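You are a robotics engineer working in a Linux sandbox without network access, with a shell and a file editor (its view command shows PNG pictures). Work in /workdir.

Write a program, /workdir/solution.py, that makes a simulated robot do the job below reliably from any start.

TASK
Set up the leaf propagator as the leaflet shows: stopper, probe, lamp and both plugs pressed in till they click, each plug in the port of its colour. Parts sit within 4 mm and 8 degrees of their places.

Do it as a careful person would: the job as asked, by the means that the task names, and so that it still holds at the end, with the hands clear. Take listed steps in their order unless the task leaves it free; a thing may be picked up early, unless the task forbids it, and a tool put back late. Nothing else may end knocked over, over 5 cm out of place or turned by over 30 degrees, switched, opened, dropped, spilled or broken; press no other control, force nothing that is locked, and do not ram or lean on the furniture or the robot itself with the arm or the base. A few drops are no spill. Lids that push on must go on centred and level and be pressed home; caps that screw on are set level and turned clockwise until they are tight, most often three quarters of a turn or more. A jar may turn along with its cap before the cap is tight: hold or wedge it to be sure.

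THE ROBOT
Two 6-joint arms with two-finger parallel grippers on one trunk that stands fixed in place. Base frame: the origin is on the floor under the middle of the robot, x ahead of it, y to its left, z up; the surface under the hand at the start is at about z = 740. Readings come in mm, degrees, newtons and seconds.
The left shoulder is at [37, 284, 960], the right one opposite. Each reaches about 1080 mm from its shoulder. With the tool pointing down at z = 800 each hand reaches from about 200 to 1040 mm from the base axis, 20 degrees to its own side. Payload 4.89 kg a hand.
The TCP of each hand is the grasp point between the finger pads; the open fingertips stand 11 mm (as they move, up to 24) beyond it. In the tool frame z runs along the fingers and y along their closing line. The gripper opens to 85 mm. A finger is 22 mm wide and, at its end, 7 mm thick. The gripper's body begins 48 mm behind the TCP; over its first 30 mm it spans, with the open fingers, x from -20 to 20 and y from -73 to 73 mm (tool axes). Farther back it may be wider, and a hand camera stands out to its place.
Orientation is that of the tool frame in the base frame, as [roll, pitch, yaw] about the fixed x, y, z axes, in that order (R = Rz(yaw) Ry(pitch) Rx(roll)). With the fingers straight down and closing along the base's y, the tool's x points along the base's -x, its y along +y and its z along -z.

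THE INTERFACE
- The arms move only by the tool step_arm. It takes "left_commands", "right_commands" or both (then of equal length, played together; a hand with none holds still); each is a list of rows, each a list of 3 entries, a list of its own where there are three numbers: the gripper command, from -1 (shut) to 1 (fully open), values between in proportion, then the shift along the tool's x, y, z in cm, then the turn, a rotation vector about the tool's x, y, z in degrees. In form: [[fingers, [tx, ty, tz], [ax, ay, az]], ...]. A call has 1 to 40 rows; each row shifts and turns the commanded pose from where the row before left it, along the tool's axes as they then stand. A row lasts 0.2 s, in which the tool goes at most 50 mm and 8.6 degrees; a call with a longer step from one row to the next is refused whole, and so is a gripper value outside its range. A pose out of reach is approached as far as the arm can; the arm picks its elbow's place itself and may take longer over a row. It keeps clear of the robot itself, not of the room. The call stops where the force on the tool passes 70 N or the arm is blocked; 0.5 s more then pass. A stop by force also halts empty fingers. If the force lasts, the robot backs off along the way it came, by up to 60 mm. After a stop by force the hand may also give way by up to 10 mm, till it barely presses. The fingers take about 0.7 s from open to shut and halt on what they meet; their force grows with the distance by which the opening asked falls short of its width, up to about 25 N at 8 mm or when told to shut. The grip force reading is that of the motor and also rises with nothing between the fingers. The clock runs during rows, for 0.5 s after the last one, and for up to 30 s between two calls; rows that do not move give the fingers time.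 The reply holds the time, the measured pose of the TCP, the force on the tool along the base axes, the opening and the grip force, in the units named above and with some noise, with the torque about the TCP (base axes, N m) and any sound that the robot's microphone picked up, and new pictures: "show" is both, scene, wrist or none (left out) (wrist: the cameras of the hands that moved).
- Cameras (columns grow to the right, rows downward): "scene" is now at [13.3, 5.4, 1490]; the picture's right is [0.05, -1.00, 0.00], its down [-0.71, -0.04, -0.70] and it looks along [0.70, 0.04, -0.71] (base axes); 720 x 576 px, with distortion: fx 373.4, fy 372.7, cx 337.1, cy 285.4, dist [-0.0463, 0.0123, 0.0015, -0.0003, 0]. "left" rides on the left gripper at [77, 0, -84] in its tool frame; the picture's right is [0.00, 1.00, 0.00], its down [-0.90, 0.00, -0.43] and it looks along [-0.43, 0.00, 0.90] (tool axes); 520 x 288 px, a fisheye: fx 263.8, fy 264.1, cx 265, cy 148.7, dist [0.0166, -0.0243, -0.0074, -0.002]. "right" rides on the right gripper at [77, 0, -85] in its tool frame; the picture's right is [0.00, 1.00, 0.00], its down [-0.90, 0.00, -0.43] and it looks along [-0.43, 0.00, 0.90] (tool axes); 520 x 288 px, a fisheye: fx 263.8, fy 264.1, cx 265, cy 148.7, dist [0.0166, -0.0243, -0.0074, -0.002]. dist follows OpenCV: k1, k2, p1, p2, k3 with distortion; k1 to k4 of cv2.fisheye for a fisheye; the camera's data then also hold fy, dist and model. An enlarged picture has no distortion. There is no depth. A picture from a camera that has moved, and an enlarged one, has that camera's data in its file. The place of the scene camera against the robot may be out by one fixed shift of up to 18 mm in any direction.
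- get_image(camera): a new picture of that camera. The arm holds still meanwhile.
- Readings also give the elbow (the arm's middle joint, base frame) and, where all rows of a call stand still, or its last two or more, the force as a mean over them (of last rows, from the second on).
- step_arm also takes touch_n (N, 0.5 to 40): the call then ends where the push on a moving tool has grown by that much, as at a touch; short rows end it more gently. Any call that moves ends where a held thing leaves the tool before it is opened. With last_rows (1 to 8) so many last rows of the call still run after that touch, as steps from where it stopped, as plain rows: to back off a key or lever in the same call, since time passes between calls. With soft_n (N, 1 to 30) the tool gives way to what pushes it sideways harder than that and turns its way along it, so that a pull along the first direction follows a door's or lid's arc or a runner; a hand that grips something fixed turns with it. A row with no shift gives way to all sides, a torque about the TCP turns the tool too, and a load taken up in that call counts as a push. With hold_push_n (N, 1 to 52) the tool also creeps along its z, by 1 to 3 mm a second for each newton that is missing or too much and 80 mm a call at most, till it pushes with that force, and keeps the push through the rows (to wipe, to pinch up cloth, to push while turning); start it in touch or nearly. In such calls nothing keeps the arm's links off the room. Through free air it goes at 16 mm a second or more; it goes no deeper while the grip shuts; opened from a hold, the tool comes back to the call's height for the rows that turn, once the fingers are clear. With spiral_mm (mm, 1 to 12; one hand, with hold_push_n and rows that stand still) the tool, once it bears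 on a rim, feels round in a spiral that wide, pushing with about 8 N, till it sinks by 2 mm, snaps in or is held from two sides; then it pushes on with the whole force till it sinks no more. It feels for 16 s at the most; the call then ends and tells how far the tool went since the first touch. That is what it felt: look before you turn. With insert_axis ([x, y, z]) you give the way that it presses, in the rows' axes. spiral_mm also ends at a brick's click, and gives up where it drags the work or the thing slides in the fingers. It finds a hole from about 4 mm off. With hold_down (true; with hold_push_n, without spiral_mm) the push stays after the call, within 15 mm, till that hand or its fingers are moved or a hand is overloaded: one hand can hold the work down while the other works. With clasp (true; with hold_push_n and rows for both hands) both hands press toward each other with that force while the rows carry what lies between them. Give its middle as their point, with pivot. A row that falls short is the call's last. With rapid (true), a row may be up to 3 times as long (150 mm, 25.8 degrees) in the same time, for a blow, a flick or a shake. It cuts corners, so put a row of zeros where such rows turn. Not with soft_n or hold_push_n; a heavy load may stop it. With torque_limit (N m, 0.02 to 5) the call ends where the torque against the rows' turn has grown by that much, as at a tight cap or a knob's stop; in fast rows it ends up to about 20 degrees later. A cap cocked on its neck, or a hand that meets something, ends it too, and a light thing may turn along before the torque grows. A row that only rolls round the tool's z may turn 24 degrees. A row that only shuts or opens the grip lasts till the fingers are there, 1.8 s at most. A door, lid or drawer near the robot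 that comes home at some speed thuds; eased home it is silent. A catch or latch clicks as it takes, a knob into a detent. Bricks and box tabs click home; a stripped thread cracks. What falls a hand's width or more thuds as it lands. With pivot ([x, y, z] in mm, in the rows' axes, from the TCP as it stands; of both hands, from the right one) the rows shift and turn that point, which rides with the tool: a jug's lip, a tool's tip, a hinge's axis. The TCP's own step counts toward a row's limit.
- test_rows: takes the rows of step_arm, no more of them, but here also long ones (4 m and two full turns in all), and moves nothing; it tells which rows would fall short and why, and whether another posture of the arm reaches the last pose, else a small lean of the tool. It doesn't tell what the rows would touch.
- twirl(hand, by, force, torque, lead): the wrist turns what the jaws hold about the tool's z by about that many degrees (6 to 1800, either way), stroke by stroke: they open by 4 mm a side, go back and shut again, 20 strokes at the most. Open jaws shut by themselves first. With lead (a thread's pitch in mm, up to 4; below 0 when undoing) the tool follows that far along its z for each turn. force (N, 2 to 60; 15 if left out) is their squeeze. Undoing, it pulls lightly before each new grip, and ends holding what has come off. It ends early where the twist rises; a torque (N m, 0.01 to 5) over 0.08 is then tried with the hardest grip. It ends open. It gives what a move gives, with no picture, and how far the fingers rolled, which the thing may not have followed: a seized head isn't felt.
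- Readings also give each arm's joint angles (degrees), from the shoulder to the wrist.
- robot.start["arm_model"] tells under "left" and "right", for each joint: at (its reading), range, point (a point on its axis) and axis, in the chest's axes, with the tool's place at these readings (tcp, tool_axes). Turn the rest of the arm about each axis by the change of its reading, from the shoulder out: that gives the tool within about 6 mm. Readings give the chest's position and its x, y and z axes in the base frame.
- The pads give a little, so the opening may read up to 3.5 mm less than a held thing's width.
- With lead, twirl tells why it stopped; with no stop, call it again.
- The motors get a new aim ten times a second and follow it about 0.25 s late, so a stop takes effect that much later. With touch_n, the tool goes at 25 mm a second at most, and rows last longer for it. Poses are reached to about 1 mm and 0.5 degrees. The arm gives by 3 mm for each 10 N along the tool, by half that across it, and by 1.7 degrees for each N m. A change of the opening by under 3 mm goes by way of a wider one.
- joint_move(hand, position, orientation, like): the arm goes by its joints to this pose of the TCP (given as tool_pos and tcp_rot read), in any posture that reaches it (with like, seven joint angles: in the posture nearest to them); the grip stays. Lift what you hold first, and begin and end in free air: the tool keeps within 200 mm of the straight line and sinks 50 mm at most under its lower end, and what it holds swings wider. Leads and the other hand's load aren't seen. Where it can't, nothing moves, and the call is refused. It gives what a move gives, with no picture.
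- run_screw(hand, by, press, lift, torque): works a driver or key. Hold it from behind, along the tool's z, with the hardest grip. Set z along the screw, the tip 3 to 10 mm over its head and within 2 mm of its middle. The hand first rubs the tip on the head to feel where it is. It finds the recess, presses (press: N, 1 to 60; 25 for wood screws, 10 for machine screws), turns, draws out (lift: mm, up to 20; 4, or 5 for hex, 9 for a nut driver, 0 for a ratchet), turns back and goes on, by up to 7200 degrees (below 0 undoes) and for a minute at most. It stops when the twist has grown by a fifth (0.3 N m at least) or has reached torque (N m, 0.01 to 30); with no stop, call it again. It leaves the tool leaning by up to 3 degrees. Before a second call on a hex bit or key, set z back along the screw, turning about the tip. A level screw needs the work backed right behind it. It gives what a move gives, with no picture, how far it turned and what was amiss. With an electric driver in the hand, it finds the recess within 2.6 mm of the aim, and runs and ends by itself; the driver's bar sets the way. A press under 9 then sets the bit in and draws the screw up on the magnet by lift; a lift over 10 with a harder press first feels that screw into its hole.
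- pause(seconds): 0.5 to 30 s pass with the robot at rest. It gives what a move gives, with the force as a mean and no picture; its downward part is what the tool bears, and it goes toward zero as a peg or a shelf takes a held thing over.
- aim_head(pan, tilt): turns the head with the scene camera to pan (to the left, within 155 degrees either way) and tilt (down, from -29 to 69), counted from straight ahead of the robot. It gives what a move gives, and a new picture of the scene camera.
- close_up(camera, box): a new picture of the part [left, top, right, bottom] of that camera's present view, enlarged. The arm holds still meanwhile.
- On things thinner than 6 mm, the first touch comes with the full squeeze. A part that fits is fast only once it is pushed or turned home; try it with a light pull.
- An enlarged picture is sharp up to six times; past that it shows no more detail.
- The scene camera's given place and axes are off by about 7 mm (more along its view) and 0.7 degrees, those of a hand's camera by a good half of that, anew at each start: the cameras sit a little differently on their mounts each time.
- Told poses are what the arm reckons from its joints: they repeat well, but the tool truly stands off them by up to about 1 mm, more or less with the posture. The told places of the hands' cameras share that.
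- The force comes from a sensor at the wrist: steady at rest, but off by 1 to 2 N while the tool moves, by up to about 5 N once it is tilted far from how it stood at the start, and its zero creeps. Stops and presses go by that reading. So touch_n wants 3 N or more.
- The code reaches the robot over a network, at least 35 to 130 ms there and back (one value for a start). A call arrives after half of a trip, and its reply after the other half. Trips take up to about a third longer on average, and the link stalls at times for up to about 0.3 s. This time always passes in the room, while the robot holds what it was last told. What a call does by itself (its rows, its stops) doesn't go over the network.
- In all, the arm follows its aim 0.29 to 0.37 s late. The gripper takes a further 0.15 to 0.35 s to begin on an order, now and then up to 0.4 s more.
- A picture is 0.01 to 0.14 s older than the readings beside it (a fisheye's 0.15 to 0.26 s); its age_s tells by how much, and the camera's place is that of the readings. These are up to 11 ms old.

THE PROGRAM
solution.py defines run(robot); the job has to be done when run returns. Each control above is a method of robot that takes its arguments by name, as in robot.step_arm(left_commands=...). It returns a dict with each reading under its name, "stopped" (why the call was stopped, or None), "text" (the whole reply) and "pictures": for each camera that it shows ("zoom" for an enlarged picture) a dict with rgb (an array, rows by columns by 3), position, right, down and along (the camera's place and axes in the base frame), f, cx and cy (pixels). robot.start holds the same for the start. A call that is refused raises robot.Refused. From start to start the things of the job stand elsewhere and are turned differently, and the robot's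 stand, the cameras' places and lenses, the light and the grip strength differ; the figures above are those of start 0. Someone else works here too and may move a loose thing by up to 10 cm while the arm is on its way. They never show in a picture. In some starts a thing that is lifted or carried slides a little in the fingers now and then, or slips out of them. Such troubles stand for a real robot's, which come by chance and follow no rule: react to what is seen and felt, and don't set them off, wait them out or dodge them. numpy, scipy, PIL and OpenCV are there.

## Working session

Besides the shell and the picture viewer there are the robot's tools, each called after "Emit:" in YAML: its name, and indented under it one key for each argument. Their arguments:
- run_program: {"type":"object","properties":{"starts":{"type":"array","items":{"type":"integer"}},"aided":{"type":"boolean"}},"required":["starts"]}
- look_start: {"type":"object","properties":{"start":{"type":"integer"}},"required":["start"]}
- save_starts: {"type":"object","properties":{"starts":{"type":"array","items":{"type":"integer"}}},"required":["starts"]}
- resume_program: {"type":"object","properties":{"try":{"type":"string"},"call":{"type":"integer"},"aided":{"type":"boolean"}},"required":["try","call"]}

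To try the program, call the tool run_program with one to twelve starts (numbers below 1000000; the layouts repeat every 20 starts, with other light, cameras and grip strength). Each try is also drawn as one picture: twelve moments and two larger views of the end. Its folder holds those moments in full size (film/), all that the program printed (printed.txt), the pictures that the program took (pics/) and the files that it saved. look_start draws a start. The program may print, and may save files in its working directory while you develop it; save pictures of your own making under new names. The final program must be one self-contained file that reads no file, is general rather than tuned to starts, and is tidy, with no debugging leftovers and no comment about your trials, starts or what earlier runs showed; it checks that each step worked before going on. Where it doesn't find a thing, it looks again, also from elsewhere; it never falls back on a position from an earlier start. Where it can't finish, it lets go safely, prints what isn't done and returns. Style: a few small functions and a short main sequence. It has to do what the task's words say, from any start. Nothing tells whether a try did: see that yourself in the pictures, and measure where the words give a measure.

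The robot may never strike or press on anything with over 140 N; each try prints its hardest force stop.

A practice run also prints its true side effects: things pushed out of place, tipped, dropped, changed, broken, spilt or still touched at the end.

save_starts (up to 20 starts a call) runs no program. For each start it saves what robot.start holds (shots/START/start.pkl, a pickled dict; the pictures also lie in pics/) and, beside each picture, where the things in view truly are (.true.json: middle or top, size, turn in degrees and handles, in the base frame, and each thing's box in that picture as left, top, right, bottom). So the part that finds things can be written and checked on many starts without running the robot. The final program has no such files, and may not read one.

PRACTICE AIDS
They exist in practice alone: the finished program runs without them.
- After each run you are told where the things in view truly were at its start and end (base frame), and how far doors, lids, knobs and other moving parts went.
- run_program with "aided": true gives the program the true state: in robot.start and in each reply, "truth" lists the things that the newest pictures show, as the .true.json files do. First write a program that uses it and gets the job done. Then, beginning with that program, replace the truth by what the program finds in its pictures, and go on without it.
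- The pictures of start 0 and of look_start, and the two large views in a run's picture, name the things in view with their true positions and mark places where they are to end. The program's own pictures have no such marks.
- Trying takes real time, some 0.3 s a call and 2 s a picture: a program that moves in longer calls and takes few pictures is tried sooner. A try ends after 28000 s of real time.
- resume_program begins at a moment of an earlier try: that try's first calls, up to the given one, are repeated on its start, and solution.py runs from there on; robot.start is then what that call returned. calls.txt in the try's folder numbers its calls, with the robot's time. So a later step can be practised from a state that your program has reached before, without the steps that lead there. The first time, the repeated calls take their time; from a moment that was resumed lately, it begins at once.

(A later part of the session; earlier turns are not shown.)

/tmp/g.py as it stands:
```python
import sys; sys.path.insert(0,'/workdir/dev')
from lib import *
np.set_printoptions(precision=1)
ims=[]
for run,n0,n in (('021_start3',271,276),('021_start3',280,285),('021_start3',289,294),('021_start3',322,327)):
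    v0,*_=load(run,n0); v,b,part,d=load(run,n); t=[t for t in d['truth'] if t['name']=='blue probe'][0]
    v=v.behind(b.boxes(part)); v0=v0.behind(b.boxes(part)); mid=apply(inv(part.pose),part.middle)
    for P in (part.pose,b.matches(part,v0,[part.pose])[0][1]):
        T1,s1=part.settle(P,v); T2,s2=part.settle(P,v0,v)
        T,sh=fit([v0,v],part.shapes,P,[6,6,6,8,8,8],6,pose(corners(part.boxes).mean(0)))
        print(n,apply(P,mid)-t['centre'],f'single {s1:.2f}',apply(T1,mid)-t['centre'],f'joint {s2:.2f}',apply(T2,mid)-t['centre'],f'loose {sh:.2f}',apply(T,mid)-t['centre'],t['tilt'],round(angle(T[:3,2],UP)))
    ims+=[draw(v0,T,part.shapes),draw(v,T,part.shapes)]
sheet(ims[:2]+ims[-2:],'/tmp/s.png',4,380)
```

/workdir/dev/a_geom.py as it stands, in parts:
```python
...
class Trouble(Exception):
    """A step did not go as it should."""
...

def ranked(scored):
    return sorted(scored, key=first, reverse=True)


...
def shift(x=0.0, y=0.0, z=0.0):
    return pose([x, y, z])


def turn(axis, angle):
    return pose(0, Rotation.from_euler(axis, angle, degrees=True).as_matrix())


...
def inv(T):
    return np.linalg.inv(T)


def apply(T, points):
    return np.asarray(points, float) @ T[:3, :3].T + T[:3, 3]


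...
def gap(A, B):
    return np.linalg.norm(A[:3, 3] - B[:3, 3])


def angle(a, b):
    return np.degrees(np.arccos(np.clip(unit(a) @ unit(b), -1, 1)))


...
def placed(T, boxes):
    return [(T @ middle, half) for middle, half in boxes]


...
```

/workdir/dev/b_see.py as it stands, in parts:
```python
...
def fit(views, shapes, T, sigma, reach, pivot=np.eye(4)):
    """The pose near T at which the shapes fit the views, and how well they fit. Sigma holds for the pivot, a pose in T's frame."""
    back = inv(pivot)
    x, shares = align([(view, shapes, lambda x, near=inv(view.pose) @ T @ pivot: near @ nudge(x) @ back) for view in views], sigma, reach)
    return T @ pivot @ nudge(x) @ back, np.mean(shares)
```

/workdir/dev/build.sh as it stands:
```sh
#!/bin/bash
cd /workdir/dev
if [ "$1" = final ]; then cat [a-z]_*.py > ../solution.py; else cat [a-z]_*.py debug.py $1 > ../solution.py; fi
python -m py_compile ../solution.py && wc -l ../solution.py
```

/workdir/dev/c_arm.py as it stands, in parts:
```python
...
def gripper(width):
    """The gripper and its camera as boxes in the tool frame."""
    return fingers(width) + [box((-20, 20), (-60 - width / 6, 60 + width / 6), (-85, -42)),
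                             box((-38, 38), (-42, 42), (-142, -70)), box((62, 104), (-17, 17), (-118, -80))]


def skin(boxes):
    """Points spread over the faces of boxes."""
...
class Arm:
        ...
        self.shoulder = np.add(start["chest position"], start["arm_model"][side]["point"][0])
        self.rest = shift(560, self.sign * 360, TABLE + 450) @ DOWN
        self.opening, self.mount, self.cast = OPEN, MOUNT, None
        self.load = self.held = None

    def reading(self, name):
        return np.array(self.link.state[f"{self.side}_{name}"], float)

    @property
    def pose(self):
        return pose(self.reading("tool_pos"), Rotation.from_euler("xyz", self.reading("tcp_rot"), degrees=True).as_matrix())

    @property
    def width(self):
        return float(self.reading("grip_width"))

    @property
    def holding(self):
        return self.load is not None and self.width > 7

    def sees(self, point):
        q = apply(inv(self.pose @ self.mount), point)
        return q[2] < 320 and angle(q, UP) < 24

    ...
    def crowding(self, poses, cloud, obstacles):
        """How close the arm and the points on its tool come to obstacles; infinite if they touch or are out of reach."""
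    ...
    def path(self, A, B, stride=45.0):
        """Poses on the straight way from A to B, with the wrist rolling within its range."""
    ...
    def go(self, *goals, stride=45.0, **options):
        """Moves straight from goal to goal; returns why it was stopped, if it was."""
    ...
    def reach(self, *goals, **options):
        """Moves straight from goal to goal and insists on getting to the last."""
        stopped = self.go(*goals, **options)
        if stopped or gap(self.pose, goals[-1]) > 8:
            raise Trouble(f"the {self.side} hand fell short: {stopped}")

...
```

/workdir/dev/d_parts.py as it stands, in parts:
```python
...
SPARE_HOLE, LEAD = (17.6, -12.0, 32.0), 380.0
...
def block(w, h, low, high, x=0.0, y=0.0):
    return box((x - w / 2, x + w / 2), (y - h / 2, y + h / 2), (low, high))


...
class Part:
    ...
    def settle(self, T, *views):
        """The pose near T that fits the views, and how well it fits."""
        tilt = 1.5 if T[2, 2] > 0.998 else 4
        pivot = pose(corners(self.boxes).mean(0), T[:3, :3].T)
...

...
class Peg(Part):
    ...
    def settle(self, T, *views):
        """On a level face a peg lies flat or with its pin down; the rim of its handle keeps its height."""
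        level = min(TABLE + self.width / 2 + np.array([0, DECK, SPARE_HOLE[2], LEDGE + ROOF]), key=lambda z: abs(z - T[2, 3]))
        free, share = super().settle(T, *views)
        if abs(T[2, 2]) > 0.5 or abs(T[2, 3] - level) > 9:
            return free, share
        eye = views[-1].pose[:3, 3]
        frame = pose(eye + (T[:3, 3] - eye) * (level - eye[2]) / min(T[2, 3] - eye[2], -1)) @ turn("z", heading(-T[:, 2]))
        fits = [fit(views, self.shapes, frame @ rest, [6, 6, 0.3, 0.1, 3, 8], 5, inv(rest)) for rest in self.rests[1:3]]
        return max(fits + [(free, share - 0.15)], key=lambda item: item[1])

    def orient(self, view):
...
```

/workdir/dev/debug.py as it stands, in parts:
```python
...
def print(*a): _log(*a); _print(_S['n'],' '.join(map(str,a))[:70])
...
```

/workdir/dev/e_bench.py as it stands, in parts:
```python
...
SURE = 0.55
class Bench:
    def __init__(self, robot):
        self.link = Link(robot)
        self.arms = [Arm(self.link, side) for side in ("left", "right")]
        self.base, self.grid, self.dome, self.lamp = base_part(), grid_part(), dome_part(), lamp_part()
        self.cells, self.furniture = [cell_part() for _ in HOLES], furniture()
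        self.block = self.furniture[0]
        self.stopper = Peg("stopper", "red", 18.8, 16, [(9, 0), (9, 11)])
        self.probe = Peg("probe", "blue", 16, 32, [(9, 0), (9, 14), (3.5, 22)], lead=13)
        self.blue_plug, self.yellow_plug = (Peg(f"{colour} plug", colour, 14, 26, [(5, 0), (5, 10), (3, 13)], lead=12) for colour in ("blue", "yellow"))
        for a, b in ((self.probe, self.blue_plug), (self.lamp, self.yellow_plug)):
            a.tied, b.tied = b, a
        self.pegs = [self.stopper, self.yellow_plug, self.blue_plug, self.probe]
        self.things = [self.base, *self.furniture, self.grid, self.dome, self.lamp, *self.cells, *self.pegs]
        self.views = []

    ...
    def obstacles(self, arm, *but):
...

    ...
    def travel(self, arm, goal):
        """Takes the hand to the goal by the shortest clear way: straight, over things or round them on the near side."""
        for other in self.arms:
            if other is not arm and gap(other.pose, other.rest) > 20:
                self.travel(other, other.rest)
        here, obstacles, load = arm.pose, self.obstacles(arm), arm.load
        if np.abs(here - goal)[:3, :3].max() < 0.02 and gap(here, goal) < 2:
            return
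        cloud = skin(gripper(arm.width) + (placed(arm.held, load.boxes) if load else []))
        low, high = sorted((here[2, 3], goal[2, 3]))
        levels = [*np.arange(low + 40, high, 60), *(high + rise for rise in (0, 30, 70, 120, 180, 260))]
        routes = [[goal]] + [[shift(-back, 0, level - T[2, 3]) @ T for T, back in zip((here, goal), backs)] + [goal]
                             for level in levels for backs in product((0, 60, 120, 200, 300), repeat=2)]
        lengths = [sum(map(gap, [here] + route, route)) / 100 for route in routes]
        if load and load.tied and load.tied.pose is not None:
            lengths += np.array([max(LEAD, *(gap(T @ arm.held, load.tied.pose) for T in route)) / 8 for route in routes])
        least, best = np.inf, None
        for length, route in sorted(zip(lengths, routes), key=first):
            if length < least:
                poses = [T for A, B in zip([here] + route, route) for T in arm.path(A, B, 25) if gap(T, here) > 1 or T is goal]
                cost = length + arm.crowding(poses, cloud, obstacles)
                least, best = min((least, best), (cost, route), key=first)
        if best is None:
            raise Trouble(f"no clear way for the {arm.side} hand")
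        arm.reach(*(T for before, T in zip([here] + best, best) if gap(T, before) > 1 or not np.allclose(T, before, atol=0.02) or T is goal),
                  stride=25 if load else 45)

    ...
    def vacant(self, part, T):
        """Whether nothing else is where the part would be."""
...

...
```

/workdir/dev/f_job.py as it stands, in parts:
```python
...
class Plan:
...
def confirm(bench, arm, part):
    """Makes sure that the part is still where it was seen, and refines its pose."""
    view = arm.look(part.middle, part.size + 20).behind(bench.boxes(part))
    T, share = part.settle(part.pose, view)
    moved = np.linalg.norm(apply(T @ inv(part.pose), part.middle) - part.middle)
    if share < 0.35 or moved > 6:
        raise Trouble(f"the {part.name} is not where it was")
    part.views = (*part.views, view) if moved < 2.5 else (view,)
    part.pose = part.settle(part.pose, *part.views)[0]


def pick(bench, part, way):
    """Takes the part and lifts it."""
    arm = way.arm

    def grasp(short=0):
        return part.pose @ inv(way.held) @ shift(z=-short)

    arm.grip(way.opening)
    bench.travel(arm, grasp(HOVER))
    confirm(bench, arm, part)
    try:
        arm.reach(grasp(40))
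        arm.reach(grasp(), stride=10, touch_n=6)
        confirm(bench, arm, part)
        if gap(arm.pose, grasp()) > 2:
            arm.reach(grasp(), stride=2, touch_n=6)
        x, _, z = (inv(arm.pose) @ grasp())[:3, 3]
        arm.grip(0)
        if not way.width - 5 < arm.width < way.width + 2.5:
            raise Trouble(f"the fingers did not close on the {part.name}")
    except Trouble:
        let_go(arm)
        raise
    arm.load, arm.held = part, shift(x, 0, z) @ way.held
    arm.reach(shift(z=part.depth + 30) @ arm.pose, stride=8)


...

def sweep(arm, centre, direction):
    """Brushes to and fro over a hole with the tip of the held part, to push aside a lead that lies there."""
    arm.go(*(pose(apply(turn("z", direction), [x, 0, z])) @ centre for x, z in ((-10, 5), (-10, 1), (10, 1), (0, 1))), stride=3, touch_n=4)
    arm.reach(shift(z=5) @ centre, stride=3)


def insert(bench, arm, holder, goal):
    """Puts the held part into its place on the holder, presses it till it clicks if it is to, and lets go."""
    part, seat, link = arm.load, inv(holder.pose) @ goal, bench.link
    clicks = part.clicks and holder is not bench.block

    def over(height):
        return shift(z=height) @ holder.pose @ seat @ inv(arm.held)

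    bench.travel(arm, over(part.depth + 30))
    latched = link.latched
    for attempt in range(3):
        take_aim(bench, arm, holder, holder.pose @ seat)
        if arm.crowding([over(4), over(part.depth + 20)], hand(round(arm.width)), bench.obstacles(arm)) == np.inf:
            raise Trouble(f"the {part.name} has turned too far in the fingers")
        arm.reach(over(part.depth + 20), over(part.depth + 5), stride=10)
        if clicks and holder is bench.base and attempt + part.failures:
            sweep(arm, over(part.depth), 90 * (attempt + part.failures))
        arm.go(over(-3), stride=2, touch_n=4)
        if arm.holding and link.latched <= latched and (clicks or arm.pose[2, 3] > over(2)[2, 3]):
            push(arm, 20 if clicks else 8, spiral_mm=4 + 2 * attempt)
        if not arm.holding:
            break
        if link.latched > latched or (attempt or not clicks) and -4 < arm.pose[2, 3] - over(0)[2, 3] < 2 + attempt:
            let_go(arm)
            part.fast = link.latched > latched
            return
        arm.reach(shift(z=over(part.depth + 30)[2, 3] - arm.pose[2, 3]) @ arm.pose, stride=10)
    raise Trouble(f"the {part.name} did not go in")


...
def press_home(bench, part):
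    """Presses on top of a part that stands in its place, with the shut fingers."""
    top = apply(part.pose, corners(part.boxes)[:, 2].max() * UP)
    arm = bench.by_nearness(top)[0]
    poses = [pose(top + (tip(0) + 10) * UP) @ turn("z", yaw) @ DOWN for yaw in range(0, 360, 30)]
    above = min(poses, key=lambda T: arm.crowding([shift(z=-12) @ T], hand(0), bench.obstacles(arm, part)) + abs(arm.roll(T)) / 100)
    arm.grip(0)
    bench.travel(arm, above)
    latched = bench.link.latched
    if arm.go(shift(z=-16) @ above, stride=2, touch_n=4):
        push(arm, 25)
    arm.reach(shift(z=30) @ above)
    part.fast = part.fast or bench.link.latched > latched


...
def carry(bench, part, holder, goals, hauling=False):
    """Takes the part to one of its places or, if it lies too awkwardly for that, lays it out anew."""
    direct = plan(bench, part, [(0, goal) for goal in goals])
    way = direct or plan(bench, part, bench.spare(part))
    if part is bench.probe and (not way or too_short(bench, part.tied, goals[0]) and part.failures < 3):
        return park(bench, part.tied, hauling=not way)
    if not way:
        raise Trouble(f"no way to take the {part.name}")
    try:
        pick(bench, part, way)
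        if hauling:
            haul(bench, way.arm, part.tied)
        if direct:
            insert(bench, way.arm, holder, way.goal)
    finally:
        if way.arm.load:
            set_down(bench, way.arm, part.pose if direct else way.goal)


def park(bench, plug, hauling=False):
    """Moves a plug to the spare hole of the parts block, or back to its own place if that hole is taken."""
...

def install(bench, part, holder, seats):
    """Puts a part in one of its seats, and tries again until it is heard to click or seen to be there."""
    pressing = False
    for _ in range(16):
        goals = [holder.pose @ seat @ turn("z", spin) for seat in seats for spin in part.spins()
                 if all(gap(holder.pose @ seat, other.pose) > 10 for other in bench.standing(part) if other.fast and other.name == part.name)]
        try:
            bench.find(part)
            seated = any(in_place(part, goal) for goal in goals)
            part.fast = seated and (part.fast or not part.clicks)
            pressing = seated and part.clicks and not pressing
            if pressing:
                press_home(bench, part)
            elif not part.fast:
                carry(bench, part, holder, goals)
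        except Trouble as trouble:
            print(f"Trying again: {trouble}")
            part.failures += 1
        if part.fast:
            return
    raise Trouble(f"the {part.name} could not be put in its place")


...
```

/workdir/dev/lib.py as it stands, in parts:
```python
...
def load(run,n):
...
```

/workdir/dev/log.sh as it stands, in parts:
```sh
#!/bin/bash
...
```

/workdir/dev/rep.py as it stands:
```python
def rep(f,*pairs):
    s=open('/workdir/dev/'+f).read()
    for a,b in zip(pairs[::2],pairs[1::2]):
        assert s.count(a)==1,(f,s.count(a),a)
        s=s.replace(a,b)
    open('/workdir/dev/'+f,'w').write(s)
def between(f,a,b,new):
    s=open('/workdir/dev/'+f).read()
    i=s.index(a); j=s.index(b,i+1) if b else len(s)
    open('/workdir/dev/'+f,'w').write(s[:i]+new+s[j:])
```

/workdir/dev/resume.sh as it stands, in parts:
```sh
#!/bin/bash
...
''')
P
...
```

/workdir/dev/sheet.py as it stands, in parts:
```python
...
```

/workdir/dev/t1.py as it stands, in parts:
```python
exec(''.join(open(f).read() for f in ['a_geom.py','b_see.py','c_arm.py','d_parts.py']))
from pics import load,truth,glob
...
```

View /tmp/s.png

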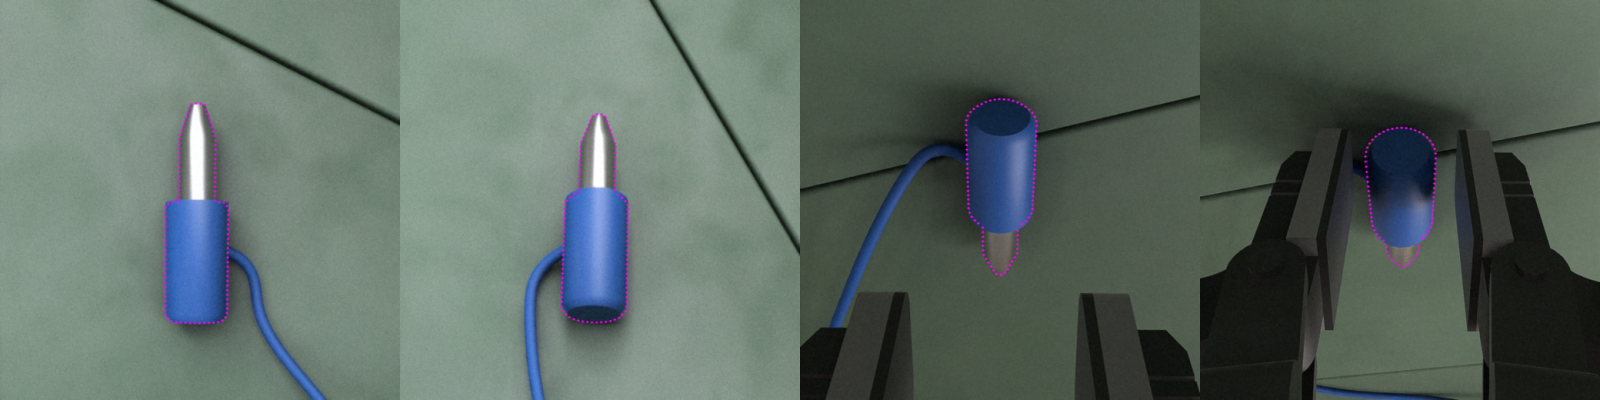

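```bash
cd /workdir/dev; export OMP_NUM_THREADS=1; cat > /tmp/p.py <<'P'
import sys; sys.path.insert(0,'/workdir/dev')
from rep import *
rep('e_bench.py','16, 32, [(9, 0), (9, 14), (3.5, 22)]','16, 30, [(9, 0), (9, 16), (3.5, 24)]')
rep('d_parts.py',"""        fits = [fit(views, self.shapes, frame @ rest, [6, 6, 0.3, 0.1, 3, 8], 5, inv(rest)) for rest in self.rests[1:3]]
        return max(fits + [(free, share - 0.15)], key=lambda item: item[1])
""","""        best = max((fit(views, self.shapes, frame @ rest, [6, 6, 0.3, 0.1, 3, 8], 5, inv(rest)) for rest in self.rests[1:3]), key=second)
        return best if best[1] > share - 0.15 else (free, share)
""")
rep('a_geom.py',"""def ranked(""","""def second(item):
    return item[1]


def ranked(""")
between('f_job.py',"    T, share = part.settle(part.pose, view)\n    moved","def pick(","""    (T, share), (joint, joint_share) = part.settle(part.pose, view), part.settle(part.pose, *part.views, view)
    moved = np.linalg.norm(apply(T @ inv(part.pose), part.middle) - part.middle)
    agreed = joint_share > max(share - 0.1, SURE)
    if not agreed and (share < 0.35 or moved > 6):
        raise Trouble(f"the {part.name} is not where it was")
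    part.pose, part.views = (joint, (*part.views, view)) if agreed or moved < 2.5 else (T, (view,))


""")
P
python /tmp/p.py; python /tmp/g.py | cut -c1-110; python t10.py 2>&1 | tail -22 | cut -c1-150; ./resume.sh 021_start3 361
```

```text
276 [-4.9 -1.9  5.6] single 0.33 [-1.2 -3.4  2. ] joint 0.46 [-1.9 -0.9  1.9] loose 0.53 [-2.4 -1.8  3.4] 78 1
276 [-2.4 -0.2  2.4] single 0.70 [-0.1  0.2  2.6] joint 0.74 [0.1 0.2 0.1] loose 0.76 [0.1 0.3 0. ] 78 78
285 [-5.9 -0.7  5.5] single 0.29 [-5.1  1.2  2. ] joint 0.48 [-2.  -0.6  1.7] loose 0.51 [-3.2 -1.3  3.5] 78 1
285 [-0.8  0.2  0.6] single 0.71 [-0.1 -0.   0.6] joint 0.71 [-0.3  0.3  0.2] loose 0.80 [-0.1  0.3 -0.1] 78 7
294 [-5.8 -1.1  5.5] single 0.29 [-2.3 -2.6  2.7] joint 0.48 [-1.9 -1.1  1.8] loose 0.51 [-2.9 -1.5  3.4] 78 1
294 [-2.9 -0.6  2.6] single 0.70 [-0.1  0.3  2. ] joint 0.79 [ 0.2  0.1 -0.3] loose 0.80 [ 0.2  0.2 -0.4] 78 7
327 [-5.6 -0.6  5.2] single 0.33 [-2.7  0.2  2. ] joint 0.46 [-1.8 -1.2  1.7] loose 0.51 [-2.4 -1.4  2.6] 90 1
327 [-2. -1.  2.] single 0.57 [ 0.3 -0.4  2. ] joint 0.71 [ 0.5 -0.2 -0.5] loose 0.70 [ 0.6 -0.1 -0.7] 90 91
1456 ../solution.py
../runs/021_start3/s361_lamp.pkl
```

Emit:
resume_program:
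  try: "021_start3"
  call: 361
  aided: true

```text
start 3: the program ran to its end; ended at 1530 s after 260 calls; force stops 0; side effects: none; picture: runs/022_start3/film.png
truly, at the start (base frame, mm): cell grid middle [866.0, -31.0, 750.0], turned 122.0 degrees; leaf cutting cell middle [614.0, 107.0, 765.0], turned 103.0 degrees; leaf cutting cell middle [734.0, 114.0, 765.0], turned 43.0 degrees; leaf cutting cell middle [768.0, 227.0, 765.0], turned 20.0 degrees; leaf cutting cell middle [902.0, 151.0, 765.0], turned -99.0 degrees; clear dome middle [420.0, 373.0, 780.0], turned -96.0 degrees; vent stopper middle [782.0, -490.0, 774.0], turned -90.0 degrees; blue probe middle [776.0, -121.0, 748.0], turned 7.0 degrees; grow lamp middle [709.0, -260.0, 835.0], turned -90.0 degrees; yellow plug middle [748.0, -330.0, 779.0], turned -90.0 degrees; blue plug middle [832.0, -122.0, 747.0], turned 8.0 degrees; lamp lead middle [658.0, -302.0, 755.0]; propagator base middle [649.0, -65.0, 755.0], turned -90.0 degrees; parts block middle [760.0, -372.0, 756.0], turned -90.0 degrees; probe lead middle [810.0, -220.0, 758.0]
truly, at the end (base frame, mm): cell grid middle [635.0, -30.0, 762.0], turned 90.0 degrees; leaf cutting cell middle [604.0, 1.0, 777.0], turned 90.0 degrees; leaf cutting cell middle [605.0, -60.0, 777.0], turned 0.0 degrees; leaf cutting cell middle [666.0, -60.0, 777.0], turned 0.0 degrees; leaf cutting cell middle [665.0, 2.0, 777.0], turned -90.0 degrees; clear dome middle [634.0, -29.0, 802.0], turned -90.0 degrees; vent stopper middle [634.0, 11.0, 835.0], turned -82.0 degrees; blue probe middle [634.0, -69.0, 835.0], turned 167.0 degrees; grow lamp middle [667.0, -30.0, 835.0], turned -90.0 degrees; yellow plug middle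 [680.0, -143.0, 776.0], turned -70.0 degrees; blue plug middle [605.0, -143.0, 777.0], turned 137.0 degrees
490 Trying again: the right hand fell short: None
557 Trying again: the right hand fell short: None
621 Not done: nothing
```

```bash
cd /workdir/dev; ./log.sh 022_start3 361 700 170 | grep -v confirm | head -120
```

```text
[361 0s] === install lamp
[365 14s] see lamp True 0.99 [ 769.9 -259.5 771.8] yaw -89.8 tilt 2.1 true [709.0, -260.0, 835.0] yaw -90.0 tilt 2 err [-0.2 0.4 -0.5]
[365 15s] plan lamp right roll 2>20 lean 2>0 open 42 [725.7 -29. 770.1] yaw -89.9 tilt 0.0
[378 56s] aim lamp 0.73 held moved [-0.8 0.1 -0.3] [ 0. -0.1 0.1] holder 0.95 moved [-0.9 -0.4 0. ] true [667.0, -29.0, 884.0] yaw -90.0 tilt 0 err [0.3 0.7 0.8]
[380 69s] right 16 {'touch_n': 4} [730.1 -29.5 938.1] F [-0.5 -0.2 1.2] w 22.0 | TOUCH 
[381 134s] right 5 {'hold_push_n': 20, , 'spiral_mm': 4} [731.3 -25.7 935.4] F [-2.5 -0.1 5.8] w 22.0 | went: [1.5, 3.8, -1.4]
[384 143s] aim lamp 0.79 held moved [-0.5 -0. -0. ] [-0. -0.2 -0.1] holder 0.97 moved [-0.2 -0.4 0. ] true [665.0, -25.0, 884.0] yaw -90.0 tilt 2 err [-0.3 -0.5 0.8]
[386 164s] right 21 {'touch_n': 4} [729.7 -24.3 938.7] F [-0.9 0.1 0.2] w 22.0 | TOUCH 
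[388 173s] right 15 {'touch_n': 4} [729.6 -29.7 937.2] F [-0.2 -0.4 0.4] w 22.0 | TOUCH 
[389 257s] right 5 {'hold_push_n': 20, , 'spiral_mm': 6} [729.1 -25.2 934.8] F [-0.6 -3.2 10. ] w 22.0 | went: [-0.3, 4.3, -1.1]
[392 269s] aim lamp 0.74 held moved [-2.4 -0.1 -0.1] [ 0. -1.1 -0.1] holder 0.94 moved [0.3 0.2 0. ] true [665.0, -25.0, 879.0] yaw -90.0 tilt 1 err [0.5 0.7 0.2]
[394 297s] right 21 {'touch_n': 4} [729.9 -29.8 937.1] F [-0.4 -1.1 -1. ] w 22.0 | 
[396 309s] right 15 {'touch_n': 4} [730.2 -29.7 935.5] F [-0.3 -1. 1.5] w 22.0 | TOUCH 
[397 339s] right 5 {'hold_push_n': 20, , 'spiral_mm': 8} [730.4 -30.5 918.1] F [-0.3 -1. 2.3] w 22.0 | went: [0.5, -0.8, -16.7] it sank and bears again, or is held from t
[401 351s] see lamp True 0.99 [722.4 -30.6 772.8] yaw -90.0 tilt 1.5 true [663.0, -30.0, 834.0] yaw -90.0 tilt 2 err [-1. -0.8 2.1]
[401 352s] plan lamp right roll 20>20 lean 1>0 open 42 [725. -29.6 770.2] yaw -89.9 tilt 0.0
[414 387s] aim lamp 0.76 held moved [-0.5 0.1 0.2] [-0. -0.2 0.2] holder 0.99 moved [-0.3 0.3 -0. ] true [666.0, -29.0, 884.0] yaw -90.0 tilt 1 err [ 0.5 -0.1 0.1]
[416 403s] right 16 {'touch_n': 4} [729.5 -29.6 937.1] F [-0.6 -1. 1.5] w 22.0 | TOUCH 
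[417 451s] right 5 {'hold_push_n': 20, , 'spiral_mm': 4} [730.6 -31.8 918.9] F [-0.9 -1. 3.7] w 22.0 | went: [1.3, -2.2, -17.2] it sank and bears again, or is held from t
[420 465s] aim lamp 0.76 held moved [0.4 0. 0. ] [-0. 0.2 -0.1] holder 0.94 moved [ 0.1 0.1 -0. ] true [668.0, -31.0, 883.0] yaw -90.0 tilt 1 err [-0.1 0.2 0.5]
[422 494s] right 21 {'touch_n': 4} [729.4 -28.9 937.8] F [ 0. -0.7 -1.1] w 22.0 | 
[424 511s] right 15 {'touch_n': 4} [729.2 -29.2 919.4] F [ 0.6 -0.3 0.5] w 22.0 | TOUCH 
[425 577s] right 5 {'hold_push_n': 20, , 'spiral_mm': 6} [734.3 -31.5 918.4] F [-2.3 2.4 8.1] w 22.0 | went: [5.1, -2.2, -0.6]
[429 587s] see lamp True 0.99 [722.6 -30.7 772.6] yaw -90.0 tilt 1.7 true [663.0, -31.0, 834.0] yaw -90.0 tilt 3 err [-1. -0.3 1.9]
[429 587s] plan lamp right roll 20>20 lean 2>0 open 42 [724.8 -29.3 770.1] yaw -90.0 tilt 0.1
[442 619s] aim lamp 0.73 held moved [-0.2 0. 0.1] [ 0. 0. -0.1] holder 0.94 moved [-0.2 -0.1 0. ] true [666.0, -29.0, 884.0] yaw -90.0 tilt 0 err [ 0.3 -0. 1.2]
[444 642s] right 15 {'touch_n': 4} [729.5 -29.7 919.7] F [ 0.3 -1.1 0.9] w 22.0 | TOUCH 
[445 705s] right 5 {'hold_push_n': 20, , 'spiral_mm': 4} [733. -31.8 918.7] F [-2. 3.2 6. ] w 22.0 | went: [3.7, -1.9, -0.5]
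[448 715s] aim lamp 0.78 held moved [ 1.2 0.1 -0.3] [-0. 0.6 -0. ] holder 0.92 moved [ 0. 0. -0.] true [668.0, -33.0, 882.0] yaw -90.0 tilt 1 err [ 0.4 -0.1 0.1]
[450 742s] right 21 {'touch_n': 4} [729.2 -29.4 937.2] F [-0.2 -0.3 -1.3] w 22.0 | 
[452 762s] right 16 {'touch_n': 4} [729.1 -29.6 919.2] F [ 0.2 -1.3 1.2] w 22.0 | TOUCH 
[453 773s] right 5 {'hold_push_n': 20, , 'spiral_mm': 6} [729.2 -29.8 916.8] F [-0.6 -1.1 1. ] w 22.0 | went: [0.2, -0.1, -1.8] heard: snap it sank and bears again, or is
[454 776s] right 1 [729.4 -29.8 916.4] F [-0.3 -0.5 -0.2] w 30.8 | heard: pop
[457 781s] see lamp True 0.99 [722.7 -31.8 771. ] yaw -90.1 tilt 1.3 true [663.0, -31.0, 834.0] yaw -90.0 tilt 3 err [-0.5 -0.8 0.5]
[457 782s] plan lamp right roll 20>20 lean 1>0 open 42 [724.6 -29.4 770.1] yaw -90.0 tilt 0.1
[470 816s] aim lamp 0.74 held moved [-1.2 0. -0.4] [-0. -0.3 0.2] holder 0.96 moved [-0. 0. -0.] true [666.0, -28.0, 885.0] yaw -90.0 tilt 1 err [ 0.3 -1. 0.4]
[472 837s] right 16 {'touch_n': 4} [730.1 -30.4 918. ] F [-0.5 -1.1 1. ] w 22.0 | TOUCH 
[473 904s] right 5 {'hold_push_n': 20, , 'spiral_mm': 4} [728.3 -32.8 916.5] F [1.3 0.6 6.7] w 22.0 | went: [-2.1, -3.2, -1.0]
[476 915s] aim lamp 0.74 held moved [-0.5 -0. -0.3] [ 0. -0.2 -0.3] holder 0.93 moved [-0.1 0.1 -0. ] true [665.0, -32.0, 880.0] yaw -90.0 tilt 1 err [-0.3 -0.7 0.7]
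[478 942s] right 21 {'touch_n': 4} [730.2 -29.4 935.9] F [-0.7 -0.6 -0.6] w 22.0 | 
[480 960s] right 16 {'touch_n': 4} [730. -30. 917.3] F [ 0.7 -1.3 1.3] w 22.0 | TOUCH 
[481 1030s] right 5 {'hold_push_n': 20, , 'spiral_mm': 6} [725.1 -33.7 915.6] F [2.4 0.8 6.8] w 22.0 | went: [-4.2, -4.3, -1.4]
[485 1041s] see lamp True 0.96 [723.2 -31.1 771.1] yaw -90.0 tilt 1.7 true [663.0, -31.0, 835.0] yaw -90.0 tilt 3 err [-0.2 -1.1 -0.5]
[488 1059s] right 10 {'touch_n': 4} [720.3 -33.6 945.8] F [-0.7 -0.3 2.2] w 0.0 | TOUCH 
[489 1065s] right 5 {'hold_push_n': 25, } [721.9 -32.1 942.8] F [ 3.2 0.8 22.7] w 0.0 | heard: snap
[490 1068s] right 2 [717.8 -35. 972.4] F [-0.1 -0.6 -0.3] w 0.0 | heard: pop
[490 1068s] Trying again: the right hand fell short: None
[492 1074s] see lamp True 0.91 [723.1 -30.5 771.7] yaw -89.9 tilt 1.9 true [663.0, -31.0, 834.0] yaw -90.0 tilt 3 err [-0.6 -0.6 0.8]
[492 1075s] plan lamp right roll 20>20 lean 2>0 open 42 [724.5 -29.4 770.1] yaw -90.0 tilt 0.1
[505 1108s] aim lamp 0.73 held moved [-0.6 0.1 0. ] [-0. -0.2 0.1] holder 0.94 moved [ 0.2 -0.2 -0. ] true [665.0, -29.0, 884.0] yaw -90.0 tilt 0 err [ 0. -0.6 1. ]
[507 1133s] right 21 {'touch_n': 4} [729.5 -29.6 936.7] F [-0.4 -1. -0.6] w 22.0 | 
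[509 1153s] right 16 {'touch_n': 4} [730.5 -29.4 919.1] F [ 0.2 -1. 1.2] w 22.0 | TOUCH 
[510 1229s] right 5 {'hold_push_n': 20, , 'spiral_mm': 4} [730.4 -30. 917.3] F [ 1.8 -1.8 7.3] w 22.0 | went: [-0.4, -0.4, -1.1]
[513 1240s] aim lamp 0.76 held moved [ 0.8 -0. -0.2] [ 0. 0.4 -0.2] holder 0.94 moved [ 0.1 0.1 -0. ] true [666.0, -29.0, 881.0] yaw -90.0 tilt 0 err [-0.1 -0.2 0.1]
[515 1265s] right 21 {'touch_n': 4} [728.7 -29.9 937.1] F [-0.3 -1. -0.2] w 22.0 | 
[517 1282s] right 15 {'touch_n': 4} [730.5 -30.3 918.6] F [-0.2 -0.9 1.1] w 22.0 | TOUCH 
[518 1309s] right 5 {'hold_push_n': 20, , 'spiral_mm': 6} [730.5 -29.6 917.6] F [-1. -1.9 6.9] w 22.0 | went: [0.1, 0.7, -0.5] it sank and bears again, or is held from tw
[522 1318s] see lamp True 0.97 [722.8 -31.7 772.2] yaw -90.0 tilt 1.5 true [663.0, -31.0, 834.0] yaw -90.0 tilt 3 err [-0.7 -0.7 1.5]
[522 1319s] plan lamp right roll 20>20 lean 2>0 open 42 [724.7 -29.5 770. ] yaw -90.0 tilt 0.1
[535 1347s] aim lamp 0.73 held moved [-0.4 0. -0.1] [-0. -0.1 0.1] holder 0.97 moved [ 0.1 -0.1 0.1] true [666.0, -28.0, 884.0] yaw -91.0 tilt 1 err [ 0.4 -0.3 0.8]
[537 1368s] right 21 {'touch_n': 4} [730.2 -29.6 936.7] F [-0.2 -0.4 -0.7] w 22.0 | 
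[539 1385s] right 16 {'touch_n': 4} [730.2 -30.2 918.6] F [ 0. -2.3 0.8] w 22.0 | TOUCH 
[540 1448s] right 5 {'hold_push_n': 20, , 'spiral_mm': 4} [727.9 -26.3 917.4] F [-1.3 -6.3 8.3] w 22.0 | went: [-2.5, 3.4, -0.8]
[543 1458s] aim lamp 0.77 held moved [-1.9 0. -0.1] [ 0.1 -0.8 -0.1] holder 0.94 moved [-0. -0. 0.] true [665.0, -25.0, 879.0] yaw -90.0 tilt 1 err [-0.2 0.4 0.3]
[545 1479s] right 21 {'touch_n': 4} [729.3 -30. 936.4] F [-0.5 -0.9 -0.6] w 22.0 | 
[547 1493s] right 16 {'touch_n': 4} [730. -29.3 918.5] F [ 0. -1.3 1.3] w 22.0 | TOUCH 
[548 1560s] right 5 {'hold_push_n': 20, , 'spiral_mm': 6} [725.7 -34.1 916.1] F [2.1 1.8 8.4] w 22.0 | went: [-4.2, -4.1, -1.7]
[552 1572s] see lamp True 0.96 [723.5 -32.1 770.7] yaw -90.0 tilt 1.7 true [663.0, -32.0, 834.0] yaw -90.0 tilt 3 err [ 0. -1.2 0.1]
[555 1588s] right 9 {'touch_n': 4} [719.5 -34.1 945.4] F [-0.7 -1.1 2.3] w 0.0 | TOUCH 
[556 1594s] right 5 {'hold_push_n': 25, } [722.1 -32.2 943.1] F [ 1.9 1.7 22.9] w 0.0 | heard: snap
[557 1598s] right 2 [717.8 -35.9 971.3] F [-0.1 -1.4 -0.5] w 0.0 | heard: pop
[557 1598s] Trying again: the right hand fell short: None
[559 1601s] see lamp True 0.87 [723. -31.6 771.2] yaw -89.7 tilt 2.0 true [663.0, -32.0, 834.0] yaw -90.0 tilt 3 err [-0.7 -1.1 0.3]
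[559 1602s] plan lamp right roll 20>20 lean 2>0 open 42 [724.8 -29.6 770.1] yaw -89.9 tilt 0.1
[572 1631s] aim lamp 0.72 held moved [-0.7 0.1 -0.3] [ 0. -0.2 -0.1] holder 0.94 moved [ 0.1 0.2 -0. ] true [666.0, -30.0, 885.0] yaw -90.0 tilt 0 err [0.6 0.7 0.4]
[574 1651s] right 21 {'touch_n': 4} [729.1 -29.4 936.7] F [-0.9 -1.4 -1. ] w 22.0 | 
[576 1668s] right 16 {'touch_n': 4} [730.2 -29.9 916.2] F [ 1.6 0.8 -1.1] w 22.0 | heard: snap TOUCH 
[578 1672s] === install blue plug
[581 1681s] see blue plug True 0.87 [ 815.1 -140.2 747. ] yaw -74.2 tilt 89.9 true [814.0, -134.0, 747.0] yaw -168.0 tilt 90 err [-0.2 0.2 0. ]
[581 1681s] plan blue plug right roll 98>32 lean 20>70 open 22 [ 604.8 -142.9 769.9] yaw -69.9 tilt 0.1
[594 1752s] aim blue plug 0.42 held moved [-0.6 -0. -0.5] [ 0. -0.3 0. ] holder 0.84 moved [ 0.8 -0.5 -0.1] true [606.0, -143.0, 820.0] yaw 138.0 tilt 4 err [-0.8 -0.2 -0
[596 1763s] right 12 {'touch_n': 4} [ 612.7 -162.7 810. ] F [-1.8 -2.1 2.3] w 14.1 | TOUCH 
[597 1785s] right 5 {'hold_push_n': 20, , 'spiral_mm': 4} [ 611.8 -164.2 795.3] F [-1.2 -0.6 4. ] w 14.1 | went: [-0.9, -1.2, -14.4] heard: snap it sank and bears again, 
[599 1794s] === install yellow plug
[602 1801s] see yellow plug True 0.94 [ 748.2 -329.2 772.8] yaw 154.5 tilt 0.7 true [749.0, -329.0, 779.0] yaw -112.0 tilt 0 err [-0.7 -0.2 0.3]
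[602 1807s] plan yellow plug right roll -9>-30 lean 19>20 open 34 [ 680.5 -143.5 769.8] yaw -170.2 tilt 0.1
[615 1845s] aim yellow plug 0.28 held moved [0.1 0.1 0.1] [-0. -0.1 0. ] holder 0.85 moved [-0.5 1. -0.2] true [681.0, -143.0, 819.0] yaw -72.0 tilt 1 err [-0.3 -0.2 0.5]
[617 1859s] right 12 {'touch_n': 4} [ 674.1 -147.8 810.3] F [ 0.3 -1.8 -1.1] w 14.1 | TOUCH 
[618 1876s] right 5 {'hold_push_n': 20, , 'spiral_mm': 4} [ 674. -148.3 801.5] F [-1.3 -1.6 0.6] w 14.1 | went: [0.0, -0.4, -5.7] heard: snap it sank and bears again, or 
[621 1886s] Not done: nothing
[621 1886s] end
```

```bash
cd /workdir/runs/022_start3; ls film; python - <<'P'
import cv2,glob
f=sorted(glob.glob('film/*.png')); im=cv2.imread(f[8]); print(im.shape)
P
python ../../dev/sheet.py /tmp/s.png 3 520 film/07*.png film/08*.png d401.jpg d457.jpg d581.jpg d559.jpg
```

```text
00_0s.png
01_55s.png
02_112s.png
03_161s.png
04_228s.png
05_322s.png
06_498s.png
07_693s.png
08_917s.png
09_1094s.png
10_1351s.png
11_1530s.png
(400, 640, 3)
```

View /tmp/s.png

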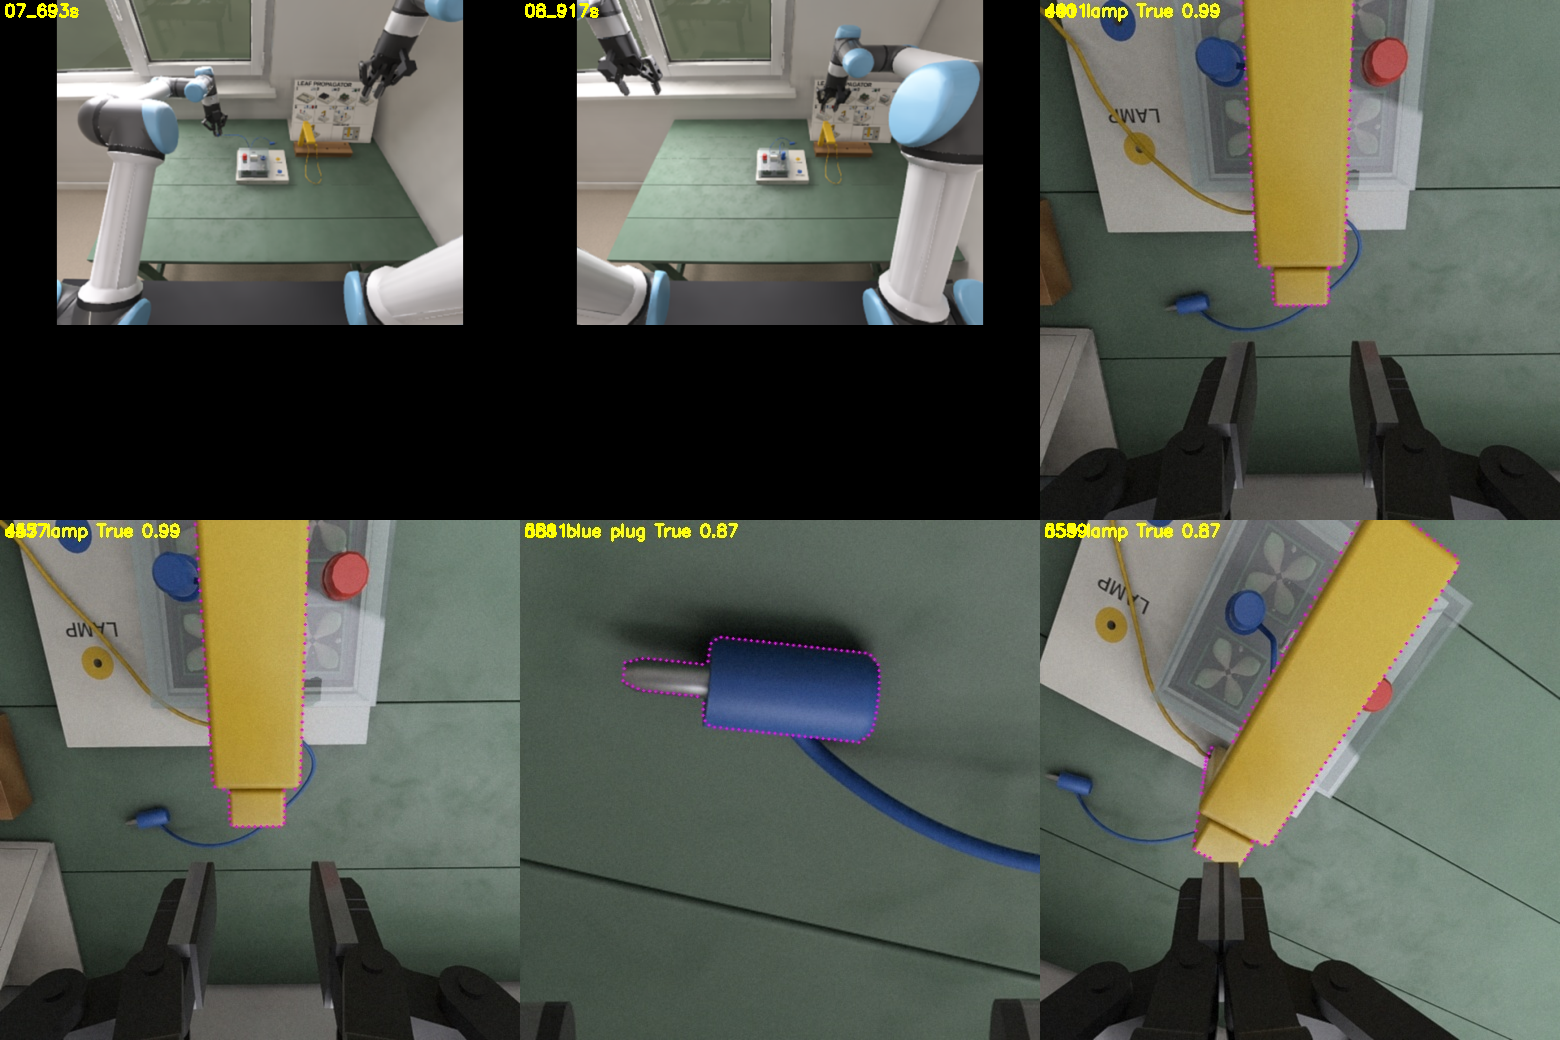

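```bash
cd /workdir/dev; export OMP_NUM_THREADS=1; cat > /tmp/p.py <<'P'
import sys; sys.path.insert(0,'/workdir/dev')
from rep import *
between('f_job.py','def sweep(','def insert(','''def sweep(bench, arm, centre, direction):
    """Brushes over a hole in the base with the tip of the held part, to push aside a lead that lies there."""
    poses = [pose(apply(turn("z", direction), [x, 0, z])) @ centre for x, z in ((-12, 5), (-12, 1), (25, 1), (25, 5), (0, 5))]
    if arm.crowding(poses, arm.cloud, bench.obstacles(arm, bench.base)) < np.inf:
        arm.go(*poses, stride=4, touch_n=4)
        arm.reach(poses[-1], stride=4)


''')
rep('f_job.py',"sweep(arm, over(part.depth)","sweep(bench, arm, over(part.depth)",
"    arm.reach(shift(z=30) @ above)\n","    arm.go(shift(z=40) @ arm.pose, stride=10)\n",
"""        return park(bench, part.tied, hauling=not way)
""","""        return park(bench, part.tied, hauling=not way)
    if part is bench.lamp and in_the_way(bench, bench.blue_plug, goals[0]) and part.failures < 3:
        return park(bench, bench.blue_plug)
""",
"""def install(""","""def in_the_way(bench, plug, goal):
    \"\"\"Whether the plug's lead may run across the goal unless the plug is parked.\"\"\"
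    hole = bench.block.pose @ shift(*SPARE_HOLE)
    return plug.pose is not None and bench.vacant(plug, hole) and gap(plug.pose, hole) > 20 and angle(*((T - plug.tied.pose)[:2, 3] for T in (plug.pose, goal))) < 65


def install(""")
rep('c_arm.py',"""    def sees(self, point):""","""    @property
    def cloud(self):
        \"\"\"Points on the hand and on what it holds, in the tool frame.\"\"\"
        return skin(gripper(self.width) + (placed(self.held, self.load.boxes) if self.load else []))

    def sees(self, point):""")
rep('e_bench.py',"""        cloud = skin(gripper(arm.width) + (placed(arm.held, load.boxes) if load else []))
""","","here, obstacles, load = arm.pose, self.obstacles(arm), arm.load","here, obstacles, load, cloud = arm.pose, self.obstacles(arm), arm.load, arm.cloud")
P
python /tmp/p.py; grep -n "part.pose = \|load.pose" f_job.py;  ./build.sh
```

```text
178:        arm.load.pose = arm.pose @ arm.held
180:            arm.load.pose[2, 3] = TABLE
212:        part.pose = spare
1451 ../solution.py
```

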